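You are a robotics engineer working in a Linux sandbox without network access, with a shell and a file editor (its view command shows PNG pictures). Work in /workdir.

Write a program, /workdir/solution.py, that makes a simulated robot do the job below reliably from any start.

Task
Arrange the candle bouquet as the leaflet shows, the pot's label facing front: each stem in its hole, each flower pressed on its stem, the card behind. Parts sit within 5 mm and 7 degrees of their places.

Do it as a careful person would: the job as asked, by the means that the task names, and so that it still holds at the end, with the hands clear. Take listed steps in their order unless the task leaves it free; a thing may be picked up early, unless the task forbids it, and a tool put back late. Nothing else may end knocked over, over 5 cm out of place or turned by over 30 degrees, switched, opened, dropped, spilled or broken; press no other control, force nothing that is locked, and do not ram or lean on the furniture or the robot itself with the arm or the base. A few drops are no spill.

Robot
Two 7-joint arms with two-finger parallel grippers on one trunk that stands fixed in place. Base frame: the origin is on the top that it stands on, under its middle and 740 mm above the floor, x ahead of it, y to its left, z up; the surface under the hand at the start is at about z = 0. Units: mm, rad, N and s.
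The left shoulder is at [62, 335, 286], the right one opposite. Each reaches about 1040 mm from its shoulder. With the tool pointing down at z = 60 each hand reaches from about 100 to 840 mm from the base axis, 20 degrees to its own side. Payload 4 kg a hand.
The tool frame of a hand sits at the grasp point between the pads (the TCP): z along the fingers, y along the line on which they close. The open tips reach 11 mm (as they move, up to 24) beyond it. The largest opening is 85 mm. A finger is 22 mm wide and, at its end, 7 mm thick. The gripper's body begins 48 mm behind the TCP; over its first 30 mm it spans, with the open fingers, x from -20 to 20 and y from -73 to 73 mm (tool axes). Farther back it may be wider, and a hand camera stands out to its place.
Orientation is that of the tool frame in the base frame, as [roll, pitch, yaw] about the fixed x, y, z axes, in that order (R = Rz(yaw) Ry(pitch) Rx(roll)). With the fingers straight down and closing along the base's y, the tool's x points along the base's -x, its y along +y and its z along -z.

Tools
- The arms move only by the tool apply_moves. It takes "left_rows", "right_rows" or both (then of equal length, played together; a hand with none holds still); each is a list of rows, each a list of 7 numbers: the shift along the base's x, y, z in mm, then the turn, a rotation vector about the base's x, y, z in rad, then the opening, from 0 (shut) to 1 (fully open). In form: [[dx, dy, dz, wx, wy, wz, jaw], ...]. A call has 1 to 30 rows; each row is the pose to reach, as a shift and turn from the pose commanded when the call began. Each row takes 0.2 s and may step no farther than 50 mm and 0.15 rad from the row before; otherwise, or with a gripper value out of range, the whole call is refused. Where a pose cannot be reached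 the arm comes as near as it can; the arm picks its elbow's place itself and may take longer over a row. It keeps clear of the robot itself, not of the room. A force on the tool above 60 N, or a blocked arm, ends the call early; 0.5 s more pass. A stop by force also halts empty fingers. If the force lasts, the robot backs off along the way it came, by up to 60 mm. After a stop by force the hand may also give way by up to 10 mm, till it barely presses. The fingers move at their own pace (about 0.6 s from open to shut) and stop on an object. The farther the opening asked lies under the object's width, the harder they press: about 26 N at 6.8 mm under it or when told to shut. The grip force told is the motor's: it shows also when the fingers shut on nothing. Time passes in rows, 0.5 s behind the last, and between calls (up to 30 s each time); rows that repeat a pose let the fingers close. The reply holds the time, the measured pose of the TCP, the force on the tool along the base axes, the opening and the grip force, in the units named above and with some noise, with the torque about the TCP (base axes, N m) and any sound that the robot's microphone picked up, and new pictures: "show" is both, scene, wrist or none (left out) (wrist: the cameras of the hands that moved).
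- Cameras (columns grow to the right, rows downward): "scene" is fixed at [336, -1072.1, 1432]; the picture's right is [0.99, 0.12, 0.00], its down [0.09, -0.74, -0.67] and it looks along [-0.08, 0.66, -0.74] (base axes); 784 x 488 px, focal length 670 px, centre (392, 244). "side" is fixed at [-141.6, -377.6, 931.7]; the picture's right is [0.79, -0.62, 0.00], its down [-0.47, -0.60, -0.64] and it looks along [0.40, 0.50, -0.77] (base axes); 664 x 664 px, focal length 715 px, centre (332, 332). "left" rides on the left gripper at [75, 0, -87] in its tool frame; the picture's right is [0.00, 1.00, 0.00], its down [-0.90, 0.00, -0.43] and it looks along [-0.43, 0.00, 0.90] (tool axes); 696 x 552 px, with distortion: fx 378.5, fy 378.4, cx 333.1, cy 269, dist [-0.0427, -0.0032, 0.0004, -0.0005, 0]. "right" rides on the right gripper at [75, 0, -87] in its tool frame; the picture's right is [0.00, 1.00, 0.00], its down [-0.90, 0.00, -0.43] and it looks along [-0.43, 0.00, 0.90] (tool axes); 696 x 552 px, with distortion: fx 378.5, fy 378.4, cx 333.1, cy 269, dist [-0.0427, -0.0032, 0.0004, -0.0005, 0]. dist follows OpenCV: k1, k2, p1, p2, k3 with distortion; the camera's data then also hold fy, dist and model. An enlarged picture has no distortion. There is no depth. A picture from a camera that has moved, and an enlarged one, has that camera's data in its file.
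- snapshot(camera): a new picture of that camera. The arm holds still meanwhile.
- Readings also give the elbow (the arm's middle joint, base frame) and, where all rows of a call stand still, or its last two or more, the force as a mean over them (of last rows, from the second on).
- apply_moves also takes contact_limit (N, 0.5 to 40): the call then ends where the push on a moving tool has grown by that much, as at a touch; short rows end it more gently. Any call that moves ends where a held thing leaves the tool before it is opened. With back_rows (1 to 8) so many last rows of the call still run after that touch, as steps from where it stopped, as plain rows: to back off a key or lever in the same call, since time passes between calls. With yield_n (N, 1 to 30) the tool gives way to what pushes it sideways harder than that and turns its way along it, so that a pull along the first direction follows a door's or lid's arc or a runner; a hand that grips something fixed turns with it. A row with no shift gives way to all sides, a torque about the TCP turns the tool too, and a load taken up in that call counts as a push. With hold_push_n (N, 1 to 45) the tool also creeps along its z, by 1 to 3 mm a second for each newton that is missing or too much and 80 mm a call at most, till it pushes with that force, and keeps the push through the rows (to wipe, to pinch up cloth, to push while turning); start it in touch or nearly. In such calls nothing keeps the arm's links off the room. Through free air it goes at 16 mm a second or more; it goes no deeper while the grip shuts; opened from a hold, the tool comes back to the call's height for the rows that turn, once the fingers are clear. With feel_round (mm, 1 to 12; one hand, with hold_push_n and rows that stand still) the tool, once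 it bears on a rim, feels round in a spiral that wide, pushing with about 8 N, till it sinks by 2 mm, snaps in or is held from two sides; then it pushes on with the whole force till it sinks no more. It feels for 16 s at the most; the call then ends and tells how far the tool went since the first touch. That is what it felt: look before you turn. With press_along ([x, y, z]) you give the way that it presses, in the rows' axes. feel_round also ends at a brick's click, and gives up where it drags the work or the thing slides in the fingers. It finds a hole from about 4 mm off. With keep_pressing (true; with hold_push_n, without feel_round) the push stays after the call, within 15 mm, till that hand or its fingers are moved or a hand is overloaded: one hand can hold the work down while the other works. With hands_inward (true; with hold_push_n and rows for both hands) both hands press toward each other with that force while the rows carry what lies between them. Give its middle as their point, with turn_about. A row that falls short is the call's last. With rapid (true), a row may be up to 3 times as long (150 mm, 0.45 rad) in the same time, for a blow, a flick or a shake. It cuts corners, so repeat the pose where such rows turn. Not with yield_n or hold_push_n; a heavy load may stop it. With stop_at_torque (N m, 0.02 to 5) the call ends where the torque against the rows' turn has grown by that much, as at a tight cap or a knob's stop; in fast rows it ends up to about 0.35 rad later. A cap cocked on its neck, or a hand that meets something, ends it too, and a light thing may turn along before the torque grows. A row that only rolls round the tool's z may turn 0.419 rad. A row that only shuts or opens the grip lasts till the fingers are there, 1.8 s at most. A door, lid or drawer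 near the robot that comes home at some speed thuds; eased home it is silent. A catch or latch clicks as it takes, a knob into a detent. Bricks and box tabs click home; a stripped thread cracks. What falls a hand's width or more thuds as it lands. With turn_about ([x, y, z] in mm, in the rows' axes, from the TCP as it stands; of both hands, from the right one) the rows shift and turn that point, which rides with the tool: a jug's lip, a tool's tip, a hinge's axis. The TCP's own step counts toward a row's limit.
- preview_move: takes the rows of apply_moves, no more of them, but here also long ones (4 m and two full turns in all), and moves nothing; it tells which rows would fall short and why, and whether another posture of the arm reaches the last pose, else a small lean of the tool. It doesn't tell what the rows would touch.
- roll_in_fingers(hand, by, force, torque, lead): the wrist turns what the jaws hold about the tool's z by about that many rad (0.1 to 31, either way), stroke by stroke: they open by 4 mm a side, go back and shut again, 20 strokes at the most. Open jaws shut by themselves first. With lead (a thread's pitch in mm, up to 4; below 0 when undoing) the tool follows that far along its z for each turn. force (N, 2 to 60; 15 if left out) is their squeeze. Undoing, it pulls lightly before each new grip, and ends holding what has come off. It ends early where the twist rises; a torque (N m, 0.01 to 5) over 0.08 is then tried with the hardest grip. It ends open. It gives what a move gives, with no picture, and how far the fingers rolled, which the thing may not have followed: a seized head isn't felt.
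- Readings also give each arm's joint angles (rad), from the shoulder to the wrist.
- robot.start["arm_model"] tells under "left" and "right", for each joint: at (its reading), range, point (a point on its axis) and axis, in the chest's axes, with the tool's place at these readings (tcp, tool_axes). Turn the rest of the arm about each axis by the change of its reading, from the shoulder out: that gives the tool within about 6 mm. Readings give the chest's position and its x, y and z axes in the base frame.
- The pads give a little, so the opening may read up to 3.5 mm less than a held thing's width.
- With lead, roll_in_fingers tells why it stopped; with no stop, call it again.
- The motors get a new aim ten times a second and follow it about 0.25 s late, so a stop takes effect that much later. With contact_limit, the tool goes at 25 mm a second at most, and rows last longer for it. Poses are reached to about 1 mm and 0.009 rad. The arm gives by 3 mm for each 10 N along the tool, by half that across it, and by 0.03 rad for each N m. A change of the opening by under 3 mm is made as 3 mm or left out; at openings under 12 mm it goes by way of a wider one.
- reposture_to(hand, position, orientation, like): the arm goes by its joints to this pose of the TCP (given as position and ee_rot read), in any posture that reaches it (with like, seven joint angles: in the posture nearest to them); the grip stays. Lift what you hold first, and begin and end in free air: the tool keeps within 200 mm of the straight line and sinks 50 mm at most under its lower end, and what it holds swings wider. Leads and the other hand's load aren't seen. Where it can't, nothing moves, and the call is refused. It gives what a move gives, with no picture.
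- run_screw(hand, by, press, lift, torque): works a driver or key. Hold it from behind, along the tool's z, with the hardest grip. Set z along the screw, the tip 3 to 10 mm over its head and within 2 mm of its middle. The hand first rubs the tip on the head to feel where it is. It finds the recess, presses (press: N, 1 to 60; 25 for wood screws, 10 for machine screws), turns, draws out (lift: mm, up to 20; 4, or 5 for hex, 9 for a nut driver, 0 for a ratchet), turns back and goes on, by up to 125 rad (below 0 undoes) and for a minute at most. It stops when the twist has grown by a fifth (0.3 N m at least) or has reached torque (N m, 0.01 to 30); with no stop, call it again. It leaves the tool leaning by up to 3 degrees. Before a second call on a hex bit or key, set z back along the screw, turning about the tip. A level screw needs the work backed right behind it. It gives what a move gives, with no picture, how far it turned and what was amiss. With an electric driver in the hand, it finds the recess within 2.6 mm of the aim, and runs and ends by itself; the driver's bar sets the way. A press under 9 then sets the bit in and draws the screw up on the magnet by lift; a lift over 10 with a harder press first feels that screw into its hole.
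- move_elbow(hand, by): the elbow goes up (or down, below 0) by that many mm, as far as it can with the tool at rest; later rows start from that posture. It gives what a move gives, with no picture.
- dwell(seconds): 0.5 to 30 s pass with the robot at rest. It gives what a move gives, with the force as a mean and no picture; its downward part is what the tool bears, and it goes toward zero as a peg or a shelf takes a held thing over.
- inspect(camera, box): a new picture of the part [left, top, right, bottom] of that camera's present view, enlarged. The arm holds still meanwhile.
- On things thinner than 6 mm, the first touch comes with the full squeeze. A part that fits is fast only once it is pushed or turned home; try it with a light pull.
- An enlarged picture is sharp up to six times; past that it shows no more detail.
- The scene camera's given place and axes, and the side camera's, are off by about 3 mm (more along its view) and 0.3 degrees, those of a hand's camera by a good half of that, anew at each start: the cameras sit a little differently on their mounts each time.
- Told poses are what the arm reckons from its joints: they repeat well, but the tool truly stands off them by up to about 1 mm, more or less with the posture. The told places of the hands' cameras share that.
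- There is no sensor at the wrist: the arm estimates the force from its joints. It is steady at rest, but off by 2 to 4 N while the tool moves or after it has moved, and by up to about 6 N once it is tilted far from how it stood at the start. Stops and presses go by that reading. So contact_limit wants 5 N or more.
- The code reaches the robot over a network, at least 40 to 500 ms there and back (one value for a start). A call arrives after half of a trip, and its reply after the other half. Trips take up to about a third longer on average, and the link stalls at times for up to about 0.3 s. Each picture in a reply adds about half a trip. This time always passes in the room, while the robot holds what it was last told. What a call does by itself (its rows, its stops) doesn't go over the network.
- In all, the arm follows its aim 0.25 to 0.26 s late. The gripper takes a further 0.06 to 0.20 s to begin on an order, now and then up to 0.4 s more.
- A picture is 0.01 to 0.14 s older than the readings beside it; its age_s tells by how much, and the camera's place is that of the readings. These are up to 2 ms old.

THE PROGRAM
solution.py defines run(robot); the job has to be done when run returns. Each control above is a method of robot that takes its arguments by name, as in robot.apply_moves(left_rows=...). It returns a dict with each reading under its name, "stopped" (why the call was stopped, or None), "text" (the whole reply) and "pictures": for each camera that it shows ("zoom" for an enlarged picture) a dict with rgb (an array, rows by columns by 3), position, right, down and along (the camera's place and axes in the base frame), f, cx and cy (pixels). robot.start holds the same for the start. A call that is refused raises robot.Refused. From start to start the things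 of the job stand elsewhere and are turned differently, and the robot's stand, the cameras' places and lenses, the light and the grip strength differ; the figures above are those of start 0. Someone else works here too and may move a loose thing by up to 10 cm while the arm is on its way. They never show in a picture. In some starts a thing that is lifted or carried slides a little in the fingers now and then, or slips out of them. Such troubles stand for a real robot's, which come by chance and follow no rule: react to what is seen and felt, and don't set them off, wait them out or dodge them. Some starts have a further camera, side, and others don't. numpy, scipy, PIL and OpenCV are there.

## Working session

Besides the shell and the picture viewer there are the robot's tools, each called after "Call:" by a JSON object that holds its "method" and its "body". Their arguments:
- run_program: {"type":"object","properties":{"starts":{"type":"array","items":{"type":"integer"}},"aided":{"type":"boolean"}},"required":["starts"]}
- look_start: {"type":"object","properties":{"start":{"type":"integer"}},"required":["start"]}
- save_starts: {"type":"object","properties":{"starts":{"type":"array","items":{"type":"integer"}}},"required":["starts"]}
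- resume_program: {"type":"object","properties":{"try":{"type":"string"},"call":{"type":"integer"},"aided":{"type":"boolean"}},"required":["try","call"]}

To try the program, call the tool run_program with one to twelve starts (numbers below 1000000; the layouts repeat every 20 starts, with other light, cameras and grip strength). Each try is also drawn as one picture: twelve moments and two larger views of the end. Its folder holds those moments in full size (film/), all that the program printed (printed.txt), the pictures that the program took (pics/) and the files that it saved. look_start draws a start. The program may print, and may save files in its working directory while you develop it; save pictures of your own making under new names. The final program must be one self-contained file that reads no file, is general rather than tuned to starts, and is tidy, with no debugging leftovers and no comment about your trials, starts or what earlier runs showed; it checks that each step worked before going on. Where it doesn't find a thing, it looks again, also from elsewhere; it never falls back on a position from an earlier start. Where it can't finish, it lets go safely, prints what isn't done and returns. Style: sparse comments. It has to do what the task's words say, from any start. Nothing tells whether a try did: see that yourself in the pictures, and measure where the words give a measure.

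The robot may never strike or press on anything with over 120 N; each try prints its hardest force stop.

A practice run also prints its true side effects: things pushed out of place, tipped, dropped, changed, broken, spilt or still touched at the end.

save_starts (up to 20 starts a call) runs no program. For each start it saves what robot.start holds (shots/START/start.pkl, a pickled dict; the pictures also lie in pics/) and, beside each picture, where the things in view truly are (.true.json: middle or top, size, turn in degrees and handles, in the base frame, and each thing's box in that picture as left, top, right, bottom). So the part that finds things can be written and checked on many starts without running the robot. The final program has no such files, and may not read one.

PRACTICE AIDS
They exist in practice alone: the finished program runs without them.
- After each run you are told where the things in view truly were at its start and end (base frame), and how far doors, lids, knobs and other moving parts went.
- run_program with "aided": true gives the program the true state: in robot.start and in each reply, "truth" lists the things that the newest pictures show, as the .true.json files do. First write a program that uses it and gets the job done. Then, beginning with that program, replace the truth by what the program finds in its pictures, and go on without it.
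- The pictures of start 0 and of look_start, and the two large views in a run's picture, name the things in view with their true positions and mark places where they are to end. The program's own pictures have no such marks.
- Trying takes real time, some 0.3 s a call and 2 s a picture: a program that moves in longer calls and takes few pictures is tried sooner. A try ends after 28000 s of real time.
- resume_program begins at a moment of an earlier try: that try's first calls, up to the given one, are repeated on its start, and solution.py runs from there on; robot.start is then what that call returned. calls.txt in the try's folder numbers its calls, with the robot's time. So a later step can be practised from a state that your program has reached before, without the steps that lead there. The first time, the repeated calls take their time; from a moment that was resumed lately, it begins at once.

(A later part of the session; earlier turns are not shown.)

Call:
{"method": "run_program", "body": {"starts": [76,78,68], "aided": true}}

```text
start 76: the program ran to its end; ended at 774 s after 372 calls; force stops 0; side effects: none; picture: runs/047_start76/film.png
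truly, at the start (base frame, mm): long stem middle [438.0, 120.0, 78.0], turned -90.0 degrees; medium stem middle [339.0, 121.0, 63.0], turned -90.0 degrees; medium stem middle [389.0, 121.0, 63.0], turned -90.0 degrees; short stem middle [240.0, 120.0, 48.0], turned -90.0 degrees; short stem middle [190.0, 120.0, 48.0], turned -90.0 degrees; short stem middle [290.0, 120.0, 48.0], turned -90.0 degrees; card pick middle [317.0, 228.0, 98.0], turned -90.0 degrees; wax rose middle [315.0, -370.0, 49.0], turned -90.0 degrees; wax tulip middle [410.0, -370.0, 51.0], turned -90.0 degrees; wax tulip middle [220.0, -275.0, 51.0], turned -90.0 degrees; wax daisy middle [220.0, -370.0, 45.0], turned -90.0 degrees; wax rose middle [410.0, -275.0, 49.0], turned -90.0 degrees; wax daisy middle [315.0, -275.0, 45.0], turned -90.0 degrees; flower pot middle [315.0, -70.0, 44.0], turned -90.0 degrees; bouquet leaflet middle [585.0, -70.0, 133.0], turned -90.0 degrees; pale work board middle [315.0, -70.0, 19.0], turned -90.0 degrees
truly, at the end (base frame, mm): long stem middle [315.0, -69.0, 103.0], turned -86.0 degrees; medium stem middle [342.0, -21.0, 88.0], turned -90.0 degrees; medium stem middle [342.0, -118.0, 88.0], turned -103.0 degrees; short stem middle [259.0, -70.0, 73.0], turned -99.0 degrees; short stem middle [287.0, -118.0, 73.0], turned -104.0 degrees; short stem middle [287.0, -21.0, 73.0], turned -109.0 degrees; card pick middle [373.0, -70.0, 123.0], turned -90.0 degrees; wax rose middle [315.0, -68.0, 182.0], turned -91.0 degrees; wax tulip middle [341.0, -116.0, 154.0], turned -78.0 degrees; wax tulip middle [339.0, -21.0, 154.0], turned -96.0 degrees; wax daisy middle [287.0, -116.0, 118.0], turned -89.0 degrees; wax rose middle [257.0, -68.0, 122.0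], turned -89.0 degrees; wax daisy middle [287.0, -19.0, 118.0], turned -88.0 degrees
[565 leave_upright] rose at hole 6: it did not snap on
[707 review] tulip at hole 5: the tulip is not in its place
The bouquet is arranged.
t 774.0 pics 94 cpu 185 MB 408

start 78: the program ran to its end; ended at 752 s after 376 calls; force stops 0; side effects: none; picture: runs/047_start78/film.png
truly, at the start (base frame, mm): long stem middle [438.0, 120.0, 78.0], turned -90.0 degrees; medium stem middle [339.0, 121.0, 63.0], turned -90.0 degrees; medium stem middle [389.0, 121.0, 63.0], turned -90.0 degrees; short stem middle [240.0, 120.0, 48.0], turned -90.0 degrees; short stem middle [190.0, 120.0, 48.0], turned -90.0 degrees; short stem middle [290.0, 120.0, 48.0], turned -90.0 degrees; card pick middle [317.0, 228.0, 98.0], turned -90.0 degrees; wax rose middle [315.0, -370.0, 49.0], turned -90.0 degrees; wax tulip middle [410.0, -370.0, 51.0], turned -90.0 degrees; wax tulip middle [220.0, -275.0, 51.0], turned -90.0 degrees; wax daisy middle [220.0, -370.0, 45.0], turned -90.0 degrees; wax rose middle [410.0, -275.0, 49.0], turned -90.0 degrees; wax daisy middle [315.0, -275.0, 45.0], turned -90.0 degrees; bouquet leaflet middle [585.0, -70.0, 133.0], turned -90.0 degrees; flower pot middle [315.0, -70.0, 44.0], turned -90.0 degrees; pale work board middle [315.0, -70.0, 19.0], turned -90.0 degrees
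truly, at the end (base frame, mm): long stem middle [314.0, -70.0, 103.0], turned -90.0 degrees; medium stem middle [343.0, -22.0, 88.0], turned -95.0 degrees; medium stem middle [342.0, -119.0, 88.0], turned -84.0 degrees; short stem middle [259.0, -70.0, 73.0], turned -87.0 degrees; short stem middle [287.0, -119.0, 73.0], turned -104.0 degrees; short stem middle [286.0, -22.0, 73.0], turned -88.0 degrees; card pick middle [371.0, -70.0, 123.0], turned -90.0 degrees; wax rose middle [312.0, -70.0, 182.0], turned -88.0 degrees; wax tulip middle [340.0, -120.0, 154.0], turned -80.0 degrees; wax tulip middle [344.0, -24.0, 154.0], turned -91.0 degrees; wax daisy middle [285.0, -119.0, 118.0], turned -88.0 degrees; wax rose middle [258.0, -68.0, 122.0], turned -94.0 degrees; wax daisy middle [285.0, -22.0, 118.0], turned -87.0 degrees
[358 do] daisy at hole 4: it did not snap on
[689 review] card at hole 0: the card is not in its place
The bouquet is arranged.
t 751.8 pics 96 cpu 168 MB 412

start 68: the program ran to its end; ended at 849 s after 384 calls; force stops 0; side effects: none; picture: runs/047_start68/film.png
truly, at the start (base frame, mm): long stem middle [488.0, 20.0, 78.0], turned -90.0 degrees; medium stem middle [389.0, 21.0, 63.0], turned -90.0 degrees; medium stem middle [439.0, 21.0, 63.0], turned -90.0 degrees; short stem middle [290.0, 20.0, 48.0], turned -90.0 degrees; short stem middle [240.0, 20.0, 48.0], turned -90.0 degrees; short stem middle [340.0, 20.0, 48.0], turned -90.0 degrees; card pick middle [367.0, 129.0, 98.0], turned -90.0 degrees; wax rose middle [365.0, -470.0, 49.0], turned -90.0 degrees; wax tulip middle [460.0, -470.0, 51.0], turned -90.0 degrees; wax tulip middle [270.0, -375.0, 51.0], turned -90.0 degrees; wax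 daisy middle [270.0, -470.0, 45.0], turned -90.0 degrees; wax rose middle [460.0, -375.0, 49.0], turned -90.0 degrees; wax daisy middle [365.0, -375.0, 45.0], turned -90.0 degrees; bouquet leaflet middle [635.0, -170.0, 133.0], turned -90.0 degrees; flower pot middle [365.0, -170.0, 44.0], turned -90.0 degrees; pale work board middle [365.0, -170.0, 19.0], turned -90.0 degrees
truly, at the end (base frame, mm): long stem middle [366.0, -170.0, 103.0], turned -78.0 degrees; medium stem middle [393.0, -121.0, 88.0], turned -75.0 degrees; medium stem middle [394.0, -219.0, 88.0], turned -90.0 degrees; short stem middle [308.0, -170.0, 73.0], turned -102.0 degrees; short stem middle [337.0, -219.0, 73.0], turned -78.0 degrees; short stem middle [337.0, -121.0, 73.0], turned -81.0 degrees; card pick middle [423.0, -170.0, 123.0], turned -90.0 degrees; wax rose middle [368.0, -170.0, 182.0], turned -92.0 degrees; wax tulip middle [395.0, -219.0, 154.0], turned -94.0 degrees; wax tulip middle [392.0, -119.0, 154.0], turned -83.0 degrees; wax daisy middle [339.0, -219.0, 118.0], turned -89.0 degrees; wax rose middle [307.0, -170.0, 122.0], turned -92.0 degrees; wax daisy middle [338.0, -120.0, 118.0], turned -90.0 degrees
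[494 do] tulip at hole 1: it did not snap on
[770 review] daisy at hole 2: the daisy is not in its place
The bouquet is arranged.
t 848.4 pics 94 cpu 164 MB 413
```

```bash
cd /workdir && dev/mk.sh final && wc -l solution.py && cat dev/mk.sh && sed -n 1,420p solution.py
```

```text
1549 solution.py
#!/bin/sh
cd /workdir; cat dev/p1.py dev/p2.py dev/p3.py > dev/main.py; python3 -m py_compile dev/main.py || exit 1
if [ "$1" = final ]; then cp dev/main.py solution.py; else cat dev/main.py "$@" dev/dbg.py > solution.py; fi
"""Arranges the candle bouquet. Lengths are in mm, forces in N."""
from collections import Counter
from functools import lru_cache
from itertools import product
from typing import NamedTuple

import cv2
import numpy as np
from scipy.spatial import ConvexHull
from scipy.spatial.transform import Rotation

# The leaflet's steps. Hole 0 is at the back, 1 to 5 follow anticlockwise, 6 is the middle.
STEPS = [('short', 3), ('short', 2), ('short', 4), ('rose', 3), ('daisy', 2), ('daisy', 4),
         ('medium', 1), ('medium', 5), ('tulip', 1), ('tulip', 5), ('long', 6), ('rose', 6),
         ('card', 0)]
HOLES = np.array([[56 * np.cos(a), 56 * np.sin(a), 0] for a in np.arange(6) * np.pi / 3] + [[0, 0, 0]])
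STEMS = ('short', 'medium', 'long')
FLOWERS = ('rose', 'daisy', 'tulip')
LENGTH = dict(short=70, medium=100, long=130, card=169, rose=49, daisy=42, tulip=54)
WIDTH = dict(short=7, medium=7, long=7, card=8, rose=42.5, daisy=44, tulip=35)
POT_HEIGHT, HOLE_DEPTH, SOCKET_DEPTH, RACK_DEPTH, PEG_HEIGHT = 61, 35, 11, 26, 12

CAMERA = np.array([75., 0, -87])
UPPER_ARM, FOREARM, WRIST = 420.8, 314.4, 309.5
UP = np.array([0., 0, 1])
ORIGIN = np.zeros(3), np.eye(3)
MATCH = .45  # of an outline with its picture, for a part to count as seen
LIGHT, GENTLE, FIRM = 8, 12, 18  # grips on wax
ATTEMPTS = 10  # at one step
AWKWARD = 20  # the cost of a grip that has to be changed on the way

# Hue, its tolerance, least and most saturation, least brightness against the grey board.
TINTS = dict(green=(-121, 20, .25, 1.3, -2.6), moss=(-112, 18, .35, 1.2, -2.2),
             teal=(177, 22, .35, 2., -2.6), pink=(20, 24, .3, 1.6, -2.6),
             yellow=(-77, 12, .7, 2., -1.6), brass=(-80, 16, .25, 1.1, -1.1),
             wood=(-54, 15, .28, .9, -2.2), clay=(-33, 13, .45, 1.1, -1.8),
             cream=(-68, 28, .1, .3, -.9), white=(-60, 180, 0, .14, -.6),
             paper=(-60, 400, 0, .3, -1.5))


class Mishap(Exception):
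    """A step went wrong and can be tried again."""


def norm(v):
    return np.linalg.norm(v, axis=-1)


def unit(v):
    return v / np.maximum(norm(v), 1e-9)[..., None]


def turn(vector):
    return Rotation.from_rotvec(vector).as_matrix()


def turned(matrices, vectors):
    return np.einsum('nij,nj->ni', matrices, vectors)


def rotvec(matrix):
    return Rotation.from_matrix(matrix).as_rotvec()


def spin(degrees):
    return turn(np.radians(degrees) * UP)


def swing(a, b):
    """The shortest turn from direction a to direction b."""
    axis = np.cross(a, b)
    return turn(unit(axis) * np.arctan2(norm(axis), a @ b))


def angle(a, b):
    return np.degrees(np.arccos(np.clip(unit(a) @ unit(b), -1, 1)))


def tool(yaw, tilt=0):
    """Fingers down; yaw 180 has the camera on the far side, and tilt leans the hand towards it."""
    return spin(yaw) @ turn([0, -np.radians(tilt), 0]) @ np.diag([-1., 1, -1])


def grid(*ranges):
    return np.stack(np.meshgrid(*ranges, indexing='ij'), -1).reshape(-1, len(ranges)).astype(float)


def circle(radius, count, z=0., start=0.):
    a = np.radians(start) + np.arange(count) * 2 * np.pi / count
    return np.stack([radius * np.cos(a), radius * np.sin(a), np.full(count, float(z))], 1)


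# ---------------------------------------------------------------- shapes

class Piece:
    """A convex lump of one colour, whose real outline strays from the model by about rough."""

    def __init__(self, points, tint=None, rough=.2):
        self.hull = ConvexHull(points)
        self.points, self.tint, self.rough = points[self.hull.vertices], tint, rough
        self.planes = np.unique(self.hull.equations.round(4), axis=0)
        self.middle, self.half = (points.max(0) + points.min(0)) / 2, np.ptp(points, axis=0) / 2

    def skin(self):
        weights = np.random.default_rng(0).dirichlet([.6] * 3, 12000 // len(self.hull.simplices))
        points = np.vstack([self.points, *(weights @ self.hull.points[self.hull.simplices])])
        return points[np.unique(np.round(points / 6), axis=0, return_index=True)[1]]

    def crossing(self, points, eye, margin):
        """Whether the sight line of each point meets the piece at all, and before the point."""
        rate = (eye - points) @ self.planes[:, :3].T + 1e-12
        t = (margin - points @ self.planes[:, :3].T - self.planes[:, 3]) / rate
        enter, leave = np.where(rate < 0, t, -np.inf).max(1), np.where(rate > 0, t, np.inf).min(1)
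        return enter < leave, (enter < leave) & (leave > 0) & (enter < 1)


def lathe(profile, tint=None, rough=.2, at=0):
    return Piece(np.vstack([circle(r, 32, h) for h, r in profile]) + at, tint, rough)


def box(x, y, z, tint=None, rough=.2):
    return Piece(grid(x, y, z), tint, rough)


def stem_shape(length):
    return [lathe([(0, 1.3), (4.5, 3.5), (length - SOCKET_DEPTH, 3.5)], 'green'),
            lathe([(length - SOCKET_DEPTH, 3.1), (length - 1.7, 3.1), (length, 1.7)], 'wood')]


def flower_shape(profile, tint):
    return [lathe([(0, 6.8), (11, 7.75)], 'green'), lathe([(11, 7.75), (15, 10.5)], 'green'),
            lathe(profile, tint, 1.2)]


SHAPES = dict(
    {kind: stem_shape(LENGTH[kind]) for kind in STEMS},
    rose=flower_shape([(15, 10.3), (20, 16), (27, 20), (33, 20), (40, 12)], 'pink')
    + [lathe([(40, 1), (49, 1)], 'paper', .3)],
    tulip=flower_shape([(14, 11), (20, 15), (31, 16.8), (42, 15.3), (49, 11)], 'teal')
    + [lathe([(49, 1), (54, 1)], 'paper', .3)],
    daisy=flower_shape([(15, 10), (23, 20.5), (30, 20.5), (32, 14)], 'white'),
    card=[lathe([(0, 1.3), (4.5, 3.5), (135, 3.5)], 'wood'),
          box((-4, 4), (-27.8, 27.8), (135.2, 168.8), 'cream', .3)],
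    pot=[lathe([(-POT_HEIGHT, 68), (-12, 78), (-1.5, 78)])]
    + [lathe([(-.3, 8.7), (0, 8.7)], 'brass', at=hole) for hole in HOLES],
    rack=[box((-28, 28), (-16, 16), (0, RACK_DEPTH))],
    stand=[box((-16, 16), (-16, 16), (0, RACK_DEPTH))],
    peg=[lathe([(0, 3), (PEG_HEIGHT + SOCKET_DEPTH, 3)])],
    post=[lathe([(0, 55), (450, 55)])])


@lru_cache(None)
def hand_shape(gap):
    """The hand in the tool frame; the first seven pieces are those that its camera sees."""
    y, tip = gap / 2, 24 - 12.5 * (gap / 85) ** 3
    link = [(y, tip - 44), (y + 32, tip - 43), (64 + y / 4, -60 - y / 2), (64 + y / 4, -76 - y / 2.5),
            (40, -100), (5, -100)]
    pieces = []
    for s in (-1, 1):
        pieces += [box((-11, 11), (s * y, s * (y + 7)), (tip - 38, tip), rough=.5),
                   box((-11, 11), (s * y, s * (y + 13)), (tip - 45, tip - 6)),
                   Piece(np.array([(x, s * a, z) for x in (-19, 19) for a, z in link]))]
    mount = [(64, -92), (85, -82), (98, -104), (35, -124), (35, -112)]
    return pieces + [box((-20, 20), (-42, 42), (-100, -48)), box((-56, -37), (-16, 16), (-120, -82)),
                     Piece(np.array([(x, s, z) for s in (-15, 15) for x, z in mount], float)),
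                     box((30, 79), (-48, 48), (-170, -133)),
                     Piece(np.vstack([circle(41, 8, -100), circle(52, 8, -350)]))]


@lru_cache(None)
def skin_of(piece):
    return piece.skin()


class Thing:
    """A shape at a pose. A part's origin is its foot, and its lowest `sunk` mm are out of sight."""

    def __init__(self, kind, p, R=np.eye(3), sunk=-np.inf, pieces=None):
        self.kind, self.p, self.R, self.sunk = kind, np.array(p, float), R, sunk
        self.pieces = pieces or SHAPES[kind]

    @property
    def pose(self):
        return self.p, self.R

    @property
    def axis(self):
        return self.R[:, 2]

    @property
    def top(self):
        return self.at(LENGTH[self.kind])

    @property
    def middle(self):
        return self.at(LENGTH[self.kind] / 2)

    @property
    def ends(self):
        return np.array([self.at(max(self.sunk, 0)), self.top])

    @property
    def bottom(self):
        return min(self.world(piece.points)[:, 2].min() for piece in self.pieces)

    def at(self, height):
        return self.p + height * self.axis

    def world(self, points):
        return points @ self.R.T + self.p

    def local(self, points):
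        return (points - self.p) @ self.R

    def moved(self, p, R):
        return Thing(self.kind, p, R, self.sunk, self.pieces)

    def carried(self, old, new):
        """This thing after the frame that holds it went from pose old to pose new."""
        change = new[1] @ old[1].T
        return self.moved(new[0] + change @ (self.p - old[0]), change @ self.R)

    def cloud(self):
        return self.world(np.vstack([skin_of(piece) for piece in self.pieces]))


def clearance(cloud, things, floor):
    """The least distance of the things from the cloud's points and from the floor, up to 30."""
    least = 30
    for thing in things:
        bottom = thing.bottom
        least = min(least, bottom - floor)
        points = thing.local(cloud[cloud[:, 2] > bottom - 30])
        for piece in thing.pieces:
            near = points[(abs(points - piece.middle) < piece.half + 30).all(1)]
            if len(near):
                least = min(least, (near @ piece.planes[:, :3].T + piece.planes[:, 3]).max(1).min())
    return least


def hidden(points, eye, things):
    result = np.zeros(len(points), bool)
    for thing in things:
        for piece in thing.pieces:
            result |= piece.crossing(thing.local(points), thing.local(eye), 2 * piece.rough)[1]
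    return result


# ---------------------------------------------------------------- vision

def likeness(colours, tint):
    """How well white-balanced colours fit a tint, from 0 to 1."""
    hue, tolerance, low, high, dark = TINTS[tint]
    logs = np.log(np.maximum(colours, 0) + .025)
    red, blue = logs[..., 0] - logs[..., 1], logs[..., 2] - logs[..., 1]
    saturation = np.hypot(red, blue)
    off = (np.degrees(np.arctan2(blue, red)) - hue + 180) % 360 - 180
    misfit = ((off / tolerance) ** 4 + (np.maximum(low - saturation, 0) / (.2 * low + .01)) ** 2
              + (np.maximum(saturation - high, 0) / (.2 * high)) ** 2
              + (np.maximum(dark - logs.mean(-1), 0) / .2) ** 2)
    return 1 / (1 + misfit)


def sample(image, pixels):
    return np.concatenate([cv2.remap(image, pixels[i:i + 30000].astype(np.float32), None, cv2.INTER_LINEAR,
                                     borderMode=cv2.BORDER_REPLICATE) for i in range(0, len(pixels), 30000)])


def camera_axes(picture):
    return np.array([picture[key] for key in ('right', 'down', 'along')], float).T


class View:
    """A hand camera's picture, with the hand as it stood and the camera's measured faults."""

    def __init__(self, picture, hand, mount, white):
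        self.picture, self.hand = picture, hand
        self.height, self.width = picture['rgb'].shape[:2]
        self.set_mount(mount)
        self.set_white(white)
        self.blind = np.zeros((self.height, self.width), np.float32)
        self.ignore([hand])

    def set_mount(self, mount):
        self.axes = turn(self.hand.R @ mount[3:]) @ camera_axes(self.picture)
        self.eye = np.array(self.picture['position']) + self.hand.R @ mount[:3]

    def set_white(self, white):
        self.white, self.maps = np.float32(white), {}

    def project(self, points):
        q = (points - self.eye) @ self.axes
        x, y = np.moveaxis(q[..., :2] / np.maximum(q[..., 2:], 1), -1, 0)
        x, y, lens = np.clip(x, -1.5, 1.5), np.clip(y, -1.5, 1.5), self.picture
        if lens.get('dist') is not None:
            k1, k2, p1, p2, k3 = lens['dist']
            r = x * x + y * y
            gain = 1 + r * (k1 + r * (k2 + r * k3))
            x, y = (x * gain + 2 * p1 * x * y + p2 * (r + 2 * x * x),
                    y * gain + p1 * (r + 2 * y * y) + 2 * p2 * x * y)
        return np.stack([lens['cx'] + lens['f'] * x, lens['cy'] + lens.get('fy', lens['f']) * y], -1) - .5

    def scale(self, points):
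        """Pixels per mm."""
        return self.picture['f'] / np.maximum((points - self.eye) @ self.axes[:, 2], 1)

    def inside(self, pixels, margin=2):
        return ((pixels > margin) & (pixels < np.array([self.width, self.height]) - 1 - margin)).all(-1)

    def colours(self, pixels):
        """White-balanced colours at a table of pixels."""
        return sample(self.picture['rgb'].astype(np.float32), pixels) / self.white

    def tints(self, pixels, tint):
        """Smoothed colours at a table of pixels, with their likeness to a tint as a fourth value."""
        if tint not in self.maps:
            blur = .5 + self.picture['f'] / 2000
            image = cv2.GaussianBlur(self.picture['rgb'].astype(np.float32), (0, 0), blur) / self.white
            self.maps[tint] = np.dstack([image, likeness(image, tint)]).astype(np.float32)
        return sample(self.maps[tint], pixels)

    def ignore(self, things):
        for thing in things:
            for piece in thing.pieces:
                corners = cv2.convexHull(self.project(thing.world(piece.points)).round().astype(np.int32))
                cv2.fillConvexPoly(self.blind, corners, 1)
                cv2.polylines(self.blind, [corners], True, 1, 3)

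    def tinted(self, points, tint):
        """The tints where a table of points appears; NaN where the view is blind."""
        pixels = self.project(points)
        shown = self.inside(pixels) & (sample(self.blind, pixels) == 0)
        return np.where(shown[..., None], self.tints(pixels, tint), np.nan)


def outline(view, thing, others):
    """The thing's visible outline, in parts: (piece, tint beyond it or None, points, outward normals)."""
    eye = thing.local(view.eye)
    for piece in thing.pieces:
        if not piece.tint:
            continue
        pixels = view.project(thing.world(piece.points))
        order = cv2.convexHull(pixels.astype(np.float32), returnPoints=False)[:, 0]
        order = np.append(order, order[0])
        steps = np.diff(pixels[order], axis=0)
        along = np.append(0, np.cumsum(norm(steps)))
        marks = np.arange(0, along[-1], max(2., view.scale(thing.p) * (.3 + piece.rough), along[-1] / 300))
        side = np.searchsorted(along[:-1], marks, 'right') - 1
        share = ((marks - along[side]) / np.maximum(norm(steps)[side], 1e-9))[:, None]
        points = piece.points[order[side]] * (1 - share) + piece.points[order[side + 1]] * share
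        keep = (points[:, 2] > thing.sunk) & view.inside(view.project(thing.world(points)), 8)
        beyond = np.full(len(points), None)
        for other in thing.pieces:
            if other.tint == piece.tint and other is not piece:
                keep &= ~other.crossing(points, eye, .3)[0]
            elif other is not piece:
                anywhere, before = other.crossing(points, eye, 1.5 * other.rough - .5)
                keep &= ~before
                beyond[anywhere] = other.tint
        keep[keep] = ~hidden(thing.world(points[keep]), view.eye, others + [view.hand])
        for tint in dict.fromkeys(beyond[keep]):
            some = keep & (beyond == tint)
            yield piece, tint, points[some], unit(steps[side[some]] @ [[0, -1], [1, 0]])


def contrast(inner, outer):
    return norm(inner - outer) / (norm(inner + outer) / 2 + .1)


def edge_merit(inner, outer, own, outside, beyond):
    """own: the likeness inside; outside: the likeness there to beyond or, without one, to the same tint."""
    return own * np.tanh(contrast(inner, outer) / .25) * (outside if beyond else 1 - .6 * outside)


def find_edges(view, thing, others, reach):
    """Looks across the model's outline for the place where each piece's colour ends.

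    A row holds the model point, the normal, the pixel found, the scale, the roughness, 1 if found
    and the number of the tint.
    """
    rows = []
    for piece, beyond, points, normals in outline(view, thing, others):
        pixels, scale = view.project(thing.world(points)), view.scale(thing.world(points))
        band = int(np.clip(round(scale.mean() * .5), 2, 5))
        half = int(np.ceil(scale.mean() * (reach + 1.5 * piece.rough))) + 1
        lines = pixels[:, None] + (np.arange(-half - 2 * band, half + band) + .5)[:, None] * normals[:, None]
        aside = normals[:, None, ::-1] * [1, -1] * band / 3
        profile = np.mean([view.colours(lines + k * aside) for k in range(-2, 3)], 0)
        sums = np.pad(np.cumsum(profile, 1), ((0, 0), (1, 0), (0, 0)))
        means = (sums[:, band:] - sums[:, :-band]) / band
        like = likeness(means, piece.tint)
        inner, outer = means[:, band:-band], means[:, 2 * band:]
        own, step = np.maximum(like[:, band:-band], .9 * like[:, :-2 * band]), norm(inner - outer)
        peak = (step[:, 1:-1] >= step[:, :-2]) & (step[:, 1:-1] >= step[:, 2:])
        merit = edge_merit(inner, outer, own, likeness(outer, beyond or piece.tint), beyond)
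        merit = (merit * step ** .3)[:, 1:-1] * peak
        best, i = merit.argmax(1) + 1, np.arange(len(points))
        a, b, c = step[i, best - 1], step[i, best], step[i, best + 1]
        shift = best - half + np.clip((c - a) / (2 * (2 * b - a - c) + 1e-9), -.5, .5)
        found = peak[i, best - 1] & (own[i, best] > .3) & (contrast(inner, outer)[i, best] > .06)
        rows.append(np.column_stack([points, normals, pixels + shift[:, None] * normals, scale,
                                     np.hypot(piece.rough, .35 / scale), found,
                                     np.full(len(points), list(TINTS).index(piece.tint))]))
    return np.vstack(rows) if rows else np.zeros((0, 11))


def edge_errors(view, thing, edges):
    """How far the model's outline is from the edges found, in units of their roughness."""
    off = ((view.project(thing.world(edges[:, :3])) - edges[:, 5:7]) * edges[:, 3:5]).sum(1)
    return off / edges[:, 7] / edges[:, 8]


def adjust(errors, found, x, slack):
    """Robust least squares for x, which is given in units of how far it is expected from zero."""
    for _ in range(5):
        error = errors(x)
        slope = np.stack([(errors(x + 1e-3 * e) - error) / 1e-3 for e in np.eye(len(x))], 1)
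        weighted = slope.T * found / (1 + (error / slack) ** 2) ** 2 / 9
        x = x - np.linalg.solve(weighted @ slope + np.eye(len(x)), weighted @ error + x)
    return x
```

```bash
cd /workdir && cmp dev/main.py solution.py && sed -n 420,800p solution.py
```

```text
    return x


def first_guess(posed, views, others):
    """Samples poses, ever closer about those whose outline lies best on edges of the right colour."""
    thing, tables = posed(np.zeros(6)), []
    for view in views:
        for piece, beyond, points, normals in outline(view, thing, others):
            alike = (normals @ normals.T > .9).sum(1)
            weights = np.cumsum(1 / np.maximum(alike, 5) ** .7)
            some = np.searchsorted(weights, (np.arange(36) + .5) / 36 * weights[-1])
            points, normals = points[some], normals[some] * view.scale(thing.p)
            slope = np.stack([view.project(posed(e).world(points)) - view.project(posed(-e).world(points))
                              for e in np.eye(6) / 2])
            tables.append((view, piece, beyond, view.project(thing.world(points)), slope, normals,
                           min(1, len(alike) / 20)))
    random = np.random.default_rng(0)
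    best = np.zeros((1, 6))
    for spread, gap in ((1, 1.4), (.6, 1.2), (.3, 1), (.15, .8), (.06, .6)):
        noise = spread * random.normal(size=(2500, 6)) * random.uniform(.3, 1.3, (2500, 1))
        tried = np.vstack([best, best[random.integers(len(best), size=2500)] + noise])
        worth = -.003 * (tried ** 2).sum(1) * sum(table[-1] for table in tables)
        for view, piece, beyond, pixels, slope, normals, weight in tables:
            moved, across = pixels + np.tensordot(tried, slope, 1), normals * (gap + piece.rough / 2)
            inner = view.tints(moved - across, piece.tint)
            outer = view.tints(moved + across, beyond or piece.tint)
            worth += weight * edge_merit(inner[..., :3], outer[..., :3], inner[..., 3], outer[..., 3], beyond).mean(1)
        best = tried[np.argsort(-worth)[:20]]
    return best[0]


def fit(thing, views, others, play, pivot=None, frame=np.eye(3)):
    """Fits the thing's outline to the views; returns it and how well it matches, up to 1.

    play is how far it may be from where it is thought to be: three shifts and three turns
    (degrees) about pivot, along frame's axes.
    """
    pivot = thing.p if pivot is None else pivot
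    play = np.append(play[:3], np.radians(play[3:]))

    def posed(x):
        change = turn(frame @ (x * play)[3:])
        return thing.carried((pivot, np.eye(3)), (pivot + frame @ (x * play)[:3], change))

    x = first_guess(posed, views, others)
    for reach in (1.5, 1, .6, .5):
        edges = [find_edges(view, posed(x), others, reach) for view in views]
        x = adjust(lambda x: np.concatenate([edge_errors(v, posed(x), e) for v, e in zip(views, edges)]),
                   np.vstack(edges)[:, 9], x, 1 + 4 * reach)
    good = np.concatenate([(abs(edge_errors(v, posed(x), e)) < 2) * e[:, 9] for v, e in zip(views, edges)])
    tints = np.vstack(edges)[:, 10].astype(int)
    counts = np.bincount(tints, minlength=1) + 1e-9
    shares = np.bincount(tints, good, 1) / counts
    return posed(x), np.exp(np.average(np.log(.1 + .9 * shares), weights=counts ** .5)) * min(len(good) / 15, 1)


class Probe(NamedTuple):
    """Spots in a thing's frame that show a tint or, with a weight under 0, must not show it."""
    points: np.ndarray
    tint: str
    aside: float = 0  # how far to each side the tint has ended
    weight: float = 1
    facing: tuple = (-1, 1)  # the cosines between axis and sight line at which the spots are seen


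def probes(kind):
    def line(*heights):
        return np.outer(heights, UP)
    if kind == 'pot':
        return [Probe(np.vstack([circle(32, 6, 0, 30), circle(62, 6, 0, 30)]), 'moss'),
                Probe(circle(75, 12), 'clay'),
                Probe(np.vstack([hole + circle(7.3, 4) for hole in HOLES]), 'brass')]
    if kind == 'card':
        return [Probe(line(*range(5, 130, 12)), 'wood', 7),
                Probe(grid([0], [-24, -8, 8, 24], [139, 165]), 'cream'),
                Probe(grid([0], [-35, 35], [142, 162]), 'cream', weight=-.3)]
    if kind in STEMS:
        length = LENGTH[kind]
        return [Probe(line(*np.linspace(3, length - 14, 10)), 'green', 6, 2),
                Probe(line(length - 8, length - 3), 'wood'), Probe(line(length + 1, length + 8), 'green', 6, -1)]
    foot = Probe(line(1, 5, 9), 'green', 12, .5, (-1, .75))
    if kind == 'daisy':
        return [Probe(circle(3.5, 4, 31), 'yellow', facing=(.2, 1)), Probe(circle(15, 8, 26), 'white'), foot]
    tint, radius = ('pink', 20) if kind == 'rose' else ('teal', 16.5)
    return [Probe(circle(.8 * radius, 8, 30), tint), Probe(line(30), tint, radius + 4), foot]


def scores(thing, view, places, turns):
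    """How much the view looks as if the thing stood at each pose; NaN where it can't tell."""
    total, weights = 0, 0
    facing = (unit(view.eye - places) * turns[:, :, 2]).sum(1)
    for probe in probes(thing.kind):
        points = places[:, None] + probe.points[probe.points[:, 2] > thing.sunk] @ np.swapaxes(turns, -1, -2)
        inner = view.tinted(points, probe.tint)
        value = inner[..., 3]
        if probe.aside:
            side = probe.aside * unit(np.cross(points - view.eye, turns[:, None, :, 2]))
            outers = view.tinted(points + side, probe.tint), view.tinted(points - side, probe.tint)
            value = value * np.tanh(np.fmin(*[contrast(inner[..., :3], outer[..., :3]) for outer in outers]) / .25)
        shown = np.isfinite(value).sum(1)
        mean = np.nansum(value, 1) / np.maximum(shown, 1)
        if probe.weight > 0:
            mean[2 * shown < value.shape[1]] = np.nan
        mean[(facing < probe.facing[0]) | (facing > probe.facing[1])] = .35
        total = total + abs(probe.weight) * np.log(.1 + .9 * (mean if probe.weight > 0 else 1 - mean))
        weights += max(probe.weight, 0)
    return np.exp(total / weights)


def agreement(thing, views, places, turns):
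    """The mean score in the views that speak most for each pose."""
    table = [np.concatenate([scores(thing, view, places[i:i + 5000], turns[i:i + 5000])
                             for i in range(0, len(places), 5000)]) for view in views]
    return np.sort(np.nan_to_num(table), 0)[-3:].mean(0)


def showing(views, places, tint, least):
    """Whether each place shows a tint in at least so many views."""
    return sum(view.tinted(places[:, None], tint)[:, 0, 3] > .4 for view in views) >= least


def peaks(values, places, count, apart=25):
    """The indices of the highest values, no two at nearly one place."""
    left, found = np.argsort(-values), []
    while len(left) and len(found) < count:
        found.append(left[0])
        left = left[norm(places[left] - places[left[0]]) > apart]
    return found


def search(thing, views, places, headings):
    """Looks for the thing standing upright at the places; returns (score, thing), the best first."""
    probe = probes(thing.kind)[0]
    spots = probe.points if thing.kind == 'pot' else probe.points[-2:-1]
    places = places[np.any([showing(views, places + spot, probe.tint, 1) for spot in spots], 0)]
    if not len(places):
        return []
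    turns = np.array([spin(heading) for heading in headings])
    values = agreement(thing, views, places, np.tile(turns[len(turns) // 2], (len(places), 1, 1)))
    places = places[np.argsort(-values)[:2000]]
    places, turns = np.repeat(places, len(turns), 0), np.tile(turns, (len(places), 1, 1))
    values = agreement(thing, views, places, turns)
    return [(values[i], thing.moved(places[i], turns[i])) for i in peaks(values, places, 8) if values[i] > .3]


def hunt(kind, views, places, random):
    """Looks for a part in any attitude, starting from the places that show its colours."""
    thing, length, feet, turns = Thing(kind, ORIGIN[0]), LENGTH[kind], [], []
    for probe in probes(kind):
        seeds = places[showing(views, places, probe.tint, 3)]
        if probe.weight > 0 and len(seeds):
            n = 30000
            standing_lying_or_any = random.choice(3, n, p=[.1, .45, .45])
            tilts = np.arccos(np.choose(standing_lying_or_any, [1, 0, random.uniform(-1, 1, n)]))
            turns.append(Rotation.from_euler('yz', np.c_[tilts, random.uniform(0, 2 * np.pi, n)]).as_matrix())
            feet.append(random.choice(seeds, n) - turned(turns[-1], random.choice(probe.points, n)))
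    if not turns:
        return []
    feet, turns = np.vstack(feet), np.vstack(turns)
    for spread, count in ((1, 200), (1, 100), (.8, 60), (.6, 40), (.4, 30), (.3, 20), (.2, 20), (0, 16)):
        values = agreement(thing, views, feet, turns) * (kind in FLOWERS or turns[:, 2, 2] > -.8)
        best = peaks(values, np.c_[feet, feet + length * turns[:, :, 2]], count, 18)
        if not spread:
            return [thing.moved(feet[i], turns[i]) for i in best]
        n = 12000
        parents, sizes = random.choice(best, n), spread * random.uniform(.1, 1, (n, 1))
        pivots = random.choice([0, .5, 1], (n, 1)) * length * UP
        changes = turn(sizes * random.normal(size=(n, 3)) * [18 / length, 18 / length, .5])
        if kind in STEMS:
            changes[::8], pivots[::8] = turn([np.pi, 0, 0]), length / 2 * UP
        shifts = sizes * random.normal(size=(n, 3)) * [3, 3, length / 8] + pivots - turned(changes, pivots)
        feet = np.vstack([feet[best], feet[parents] + turned(turns[parents], shifts)])
        turns = np.vstack([turns[best], turns[parents] @ changes])


def locate(kind, views, others, places, random):
    """The likely poses of a part among the places, as (part, match), the best first."""
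    play = [2, 2, 2 if kind in FLOWERS else 5, 350 / LENGTH[kind], 350 / LENGTH[kind], 10]
    found = [(part, 0) for part in hunt(kind, views, places, random)]
    for count in (16, 4):
        found = [fit(part, views, others, play, part.middle, part.R) for part, _ in found[:count]]
        found.sort(key=lambda item: -item[1])
    return found


# ---------------------------------------------------------------- arms

def opening(kind):
    return WIDTH[kind] + (16 if kind in FLOWERS else 20)


class Arm:
    """One arm with its hand and camera. A pose is a pair of position and rotation matrix."""

    def __init__(self, robot, name, readings):
        self.robot, self.name, self.readings = robot, name, readings
        self.side = 1 if name == 'left' else -1
        joints = np.array(robot.start['arm_model'][name]['point'])
        self.shoulder = robot.start['chest position'] + np.append(joints[0, :2], joints[1, 2])
        self.gap = min(85, self.read('finger_gap'))
        self.mount, self.white, self.load, self.heard = np.zeros(6), np.full(3, 145.), None, ''
        self.lens, self.aim = robot.start['pictures'][name], self.pose
        self.lens_axes = self.pose[1].T @ camera_axes(self.lens)

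    def read(self, key):
        return np.array(self.readings[f'{self.name}_{key}'])

    @property
    def pose(self):
        return self.read('position'), Rotation.from_euler('xyz', self.read('ee_rot')).as_matrix()

    @property
    def winding(self):
        """How far the turning joints have wound towards their limits."""
        return abs(self.read('joint angles')[[0, 2, 4]]).max()

    def hand(self, pose=None, gap=None):
        gap = self.read('finger_gap') if gap is None else gap
        return Thing('hand', *(pose or self.pose), pieces=hand_shape(int(np.clip(gap, 0, 85))))

    def held(self, pose=None):
        return self.load.carried(ORIGIN, pose or self.pose)

    def hold(self, thing, pose=None):
        self.load = thing.carried(pose or self.pose, ORIGIN)

    def body(self, pose, gap=None):
        """The hand and its load at a pose."""
        if self.load:
            return [self.hand(pose), self.held(pose)]
        return [self.hand(pose, gap or self.gap)]

    def posture(self, p, R):
        """With the elbow up: the room left in the joints (under 0: out of reach) and the hand's roll."""
        reach = p - WRIST * R[:, 2] - self.shoulder
        distance, way = norm(reach), unit(reach)
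        cos = np.clip((UPPER_ARM ** 2 + distance ** 2 - FOREARM ** 2) / (2 * UPPER_ARM * distance), -1, 1)
        elbow = UPPER_ARM * (cos * way + np.sqrt(1 - cos ** 2) * unit(UP - way * way[2]))
        forearm = unit(reach - elbow) @ R
        bend, roll = np.arccos(forearm[2]), np.arctan2(forearm[1], forearm[0])
        room = min((distance - 258) / 40, (718 - distance) / 50, (norm(reach[:2]) - 110) / 50,
                   (bend - .35) / .3, (1.98 - bend) / .2, (2.4 - abs(roll)) / .6, (-R[2, 2] - .5) / .2)
        return room, roll

    def line(self, a, b, step):
        """Poses from a to b, rolling the way that keeps the last joint within its range."""
        change = b[1] @ a[1].T
        twist = np.arctan2(change[1, 0] - change[0, 1], change[0, 0] + change[1, 1])
        lean = rotvec(turn(-twist * UP) @ change)
        options = []
        for twist in (twist, twist - np.sign(twist) * 2 * np.pi)[:1 + (abs(twist) > .5)]:
            count = int(max(norm(b[0] - a[0]) / step, (abs(twist) + norm(lean)) / .13)) + 1
            poses = [(a[0] + t * (b[0] - a[0]), turn(t * twist * UP) @ turn(t * lean) @ a[1])
                     for t in np.arange(1, count + 1) / count]
            rolls = np.unwrap([-self.side * self.read('joint angles')[6]]
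                              + [self.posture(*pose)[1] for pose in poses])
            options.append((abs(rolls[-1]), poses))
        return min(options, key=lambda option: option[0])[1]

    def unwind(self):
        """In free air: takes up the ordinary posture again."""
        if self.winding > 1.3:
            like = [.4, .3, 0, 1.5, 0, 1.4, float(-self.side * self.posture(*self.pose)[1])]
            self.readings.update(self.robot.reposture_to(
                hand=self.name, position=self.read('position').tolist(),
                orientation=self.read('ee_rot').tolist(), like=like))
            self.aim = self.pose

    def play(self, poses, **options):
        """Goes through the poses; raises if the load is lost."""
        for first in range(0, len(poses), 20):
            chunk = poses[first:first + 20]
            rows = [[*map(float, p - self.aim[0]), *map(float, rotvec(R @ self.aim[1].T)),
                     float(np.clip(self.gap / 85, 0, 1))] for p, R in chunk]
            reply = self.robot.apply_moves(**{f'{self.name}_rows': rows}, **options)
            self.readings.update(reply)
            self.heard, self.aim = self.heard + reply['text'], chunk[-1]
            if reply['stopped'] or norm(self.aim[0] - self.pose[0]) > 12:
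                self.aim = self.pose
                break
        if self.load and ('left the tool' in reply['text'] or self.read('finger_gap') < 3
                          or self.read('grip_force') < 4):
            self.load = None
            raise Mishap('it slipped out of the fingers')

    def move(self, p, R=None, step=None, **options):
        pose = p, self.aim[1] if R is None else R
        self.play(self.line(self.aim, pose, step or (32 if self.load else 45)), **options)

    def trim(self):
        """In free air: takes part of the gap between the pose asked for and the pose read as an offset."""
        (p, R), (q, S) = self.aim, self.pose
        self.aim = p + .4 * (q - p), turn(.4 * rotvec(S @ R.T)) @ R

    def settle(self, p, R):
        for tolerance in (1, 1.3, 1.6, 3):
            self.trim()
            self.move(p, R)
            if norm(self.pose[0] - p) < tolerance and np.degrees(norm(rotvec(self.pose[1] @ R.T))) < .6 * tolerance:
                return
        raise Mishap('the arm did not get there')

    def feel(self, shift, limit, step=3):
        """Moves till the push grows by limit; tells whether it did."""
        self.move(self.aim[0] + shift, step=step, contact_limit=limit)
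        return bool(self.readings['stopped'])

    def jaws(self, gap):
        self.gap = gap
        self.play([self.aim] * 3)

    def squeeze(self, width, force):
        """Shuts on wax by degrees, till it is held with that force or begins to give way."""
        gap, undented = width - 4, 0
        for _ in range(8):
            if self.gap - gap < 3.2:  # the fingers make no smaller change
                self.jaws(self.gap + 3.2)
            self.jaws(gap)
            grip, width = self.read('grip_force'), self.read('finger_gap')
            undented = undented or width * (grip > 3)
            if grip > force or (grip > 9 and width < undented - 1):
                return
            gap -= min((force + 3 - grip) / 4, 1.3 if grip > 9 else 3)

    def let_go(self):
        kind, self.load = self.load.kind, None
        self.jaws(opening(kind))

    def view_of(self, picture):
        R = Rotation.from_matrix(camera_axes(picture) @ self.lens_axes.T).as_matrix()
        hand = self.hand((picture['position'] - R @ CAMERA, R))
        hand.pieces = hand.pieces[:7]
        return View(picture, hand, self.mount, self.white)

    def look(self, points=None, margin=12):
        """A picture, enlarged about the points if any are given."""
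        if points is None:
            return self.view_of(self.robot.snapshot(camera=self.name)['pictures'][self.name])
        p, R = self.pose
        right, down, along = (R @ self.lens_axes).T
        whole = self.view_of(dict(self.lens, position=p + R @ CAMERA, right=right, down=down, along=along))
        pixels, size = whole.project(points), np.array([whole.width, whole.height])
        span = np.ptp(pixels, axis=0) + 2 * margin * whole.scale(points).mean()
        span = size * np.clip((span / size).max(), 1 / 6, 1)
        corner = np.clip((pixels.min(0) + pixels.max(0) - span) / 2, 0, size - span)
        reply = self.robot.inspect(camera=self.name, box=[int(v) for v in (*corner, *(corner + span))])
        return self.view_of(reply['pictures']['zoom'])


# ---------------------------------------------------------------- the job

def grips(kind):
    """Ways to hold a part, as (cost, pose of the tool in the part's frame)."""
    usual = dict(rose=36, daisy=33, tulip=37, short=67).get(kind, LENGTH[kind] - 6)
    if kind in FLOWERS:
        holds = [(abs(tilt - 22) / 20, tilt, usual if tilt <= 45 else 28)
                 for tilt in (22, 30, 45, 57, 75, 90, 110, 130, 150)]
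    else:
        holds = [(abs(tilt - 15) / 20, tilt, usual) for tilt in (0, 15, 22, 30)]
        holds += [(3 + abs(tilt - 90) / 10 + 4 * (height > usual - 42), tilt, height)
                  for tilt in (64, 78, 90, 102, 116) for height in range(10, min(usual, 120), 14)]
    for yaw, (cost, tilt, height) in product(range(0, 360, 15), holds):
        R = tool(yaw, tilt)
        if kind != 'card' or yaw % 180 == (90 if height == usual else 0):
            yield cost, (height * UP, R)
        if kind in FLOWERS:  # with the fingertips only
            yield cost + 3, (28 * UP - 17 * R[:, 2], R)


def way_in(R):
    """The way, as upright as can be, along which the open fingers slide past a part."""
    return unit(UP - R[2, 1] * R[:, 1])


def heading(R):
    return np.degrees(np.arctan2(R[1, 0], R[0, 0]))


class Job:
    def __init__(self, robot):
        readings = dict(robot.start)
```

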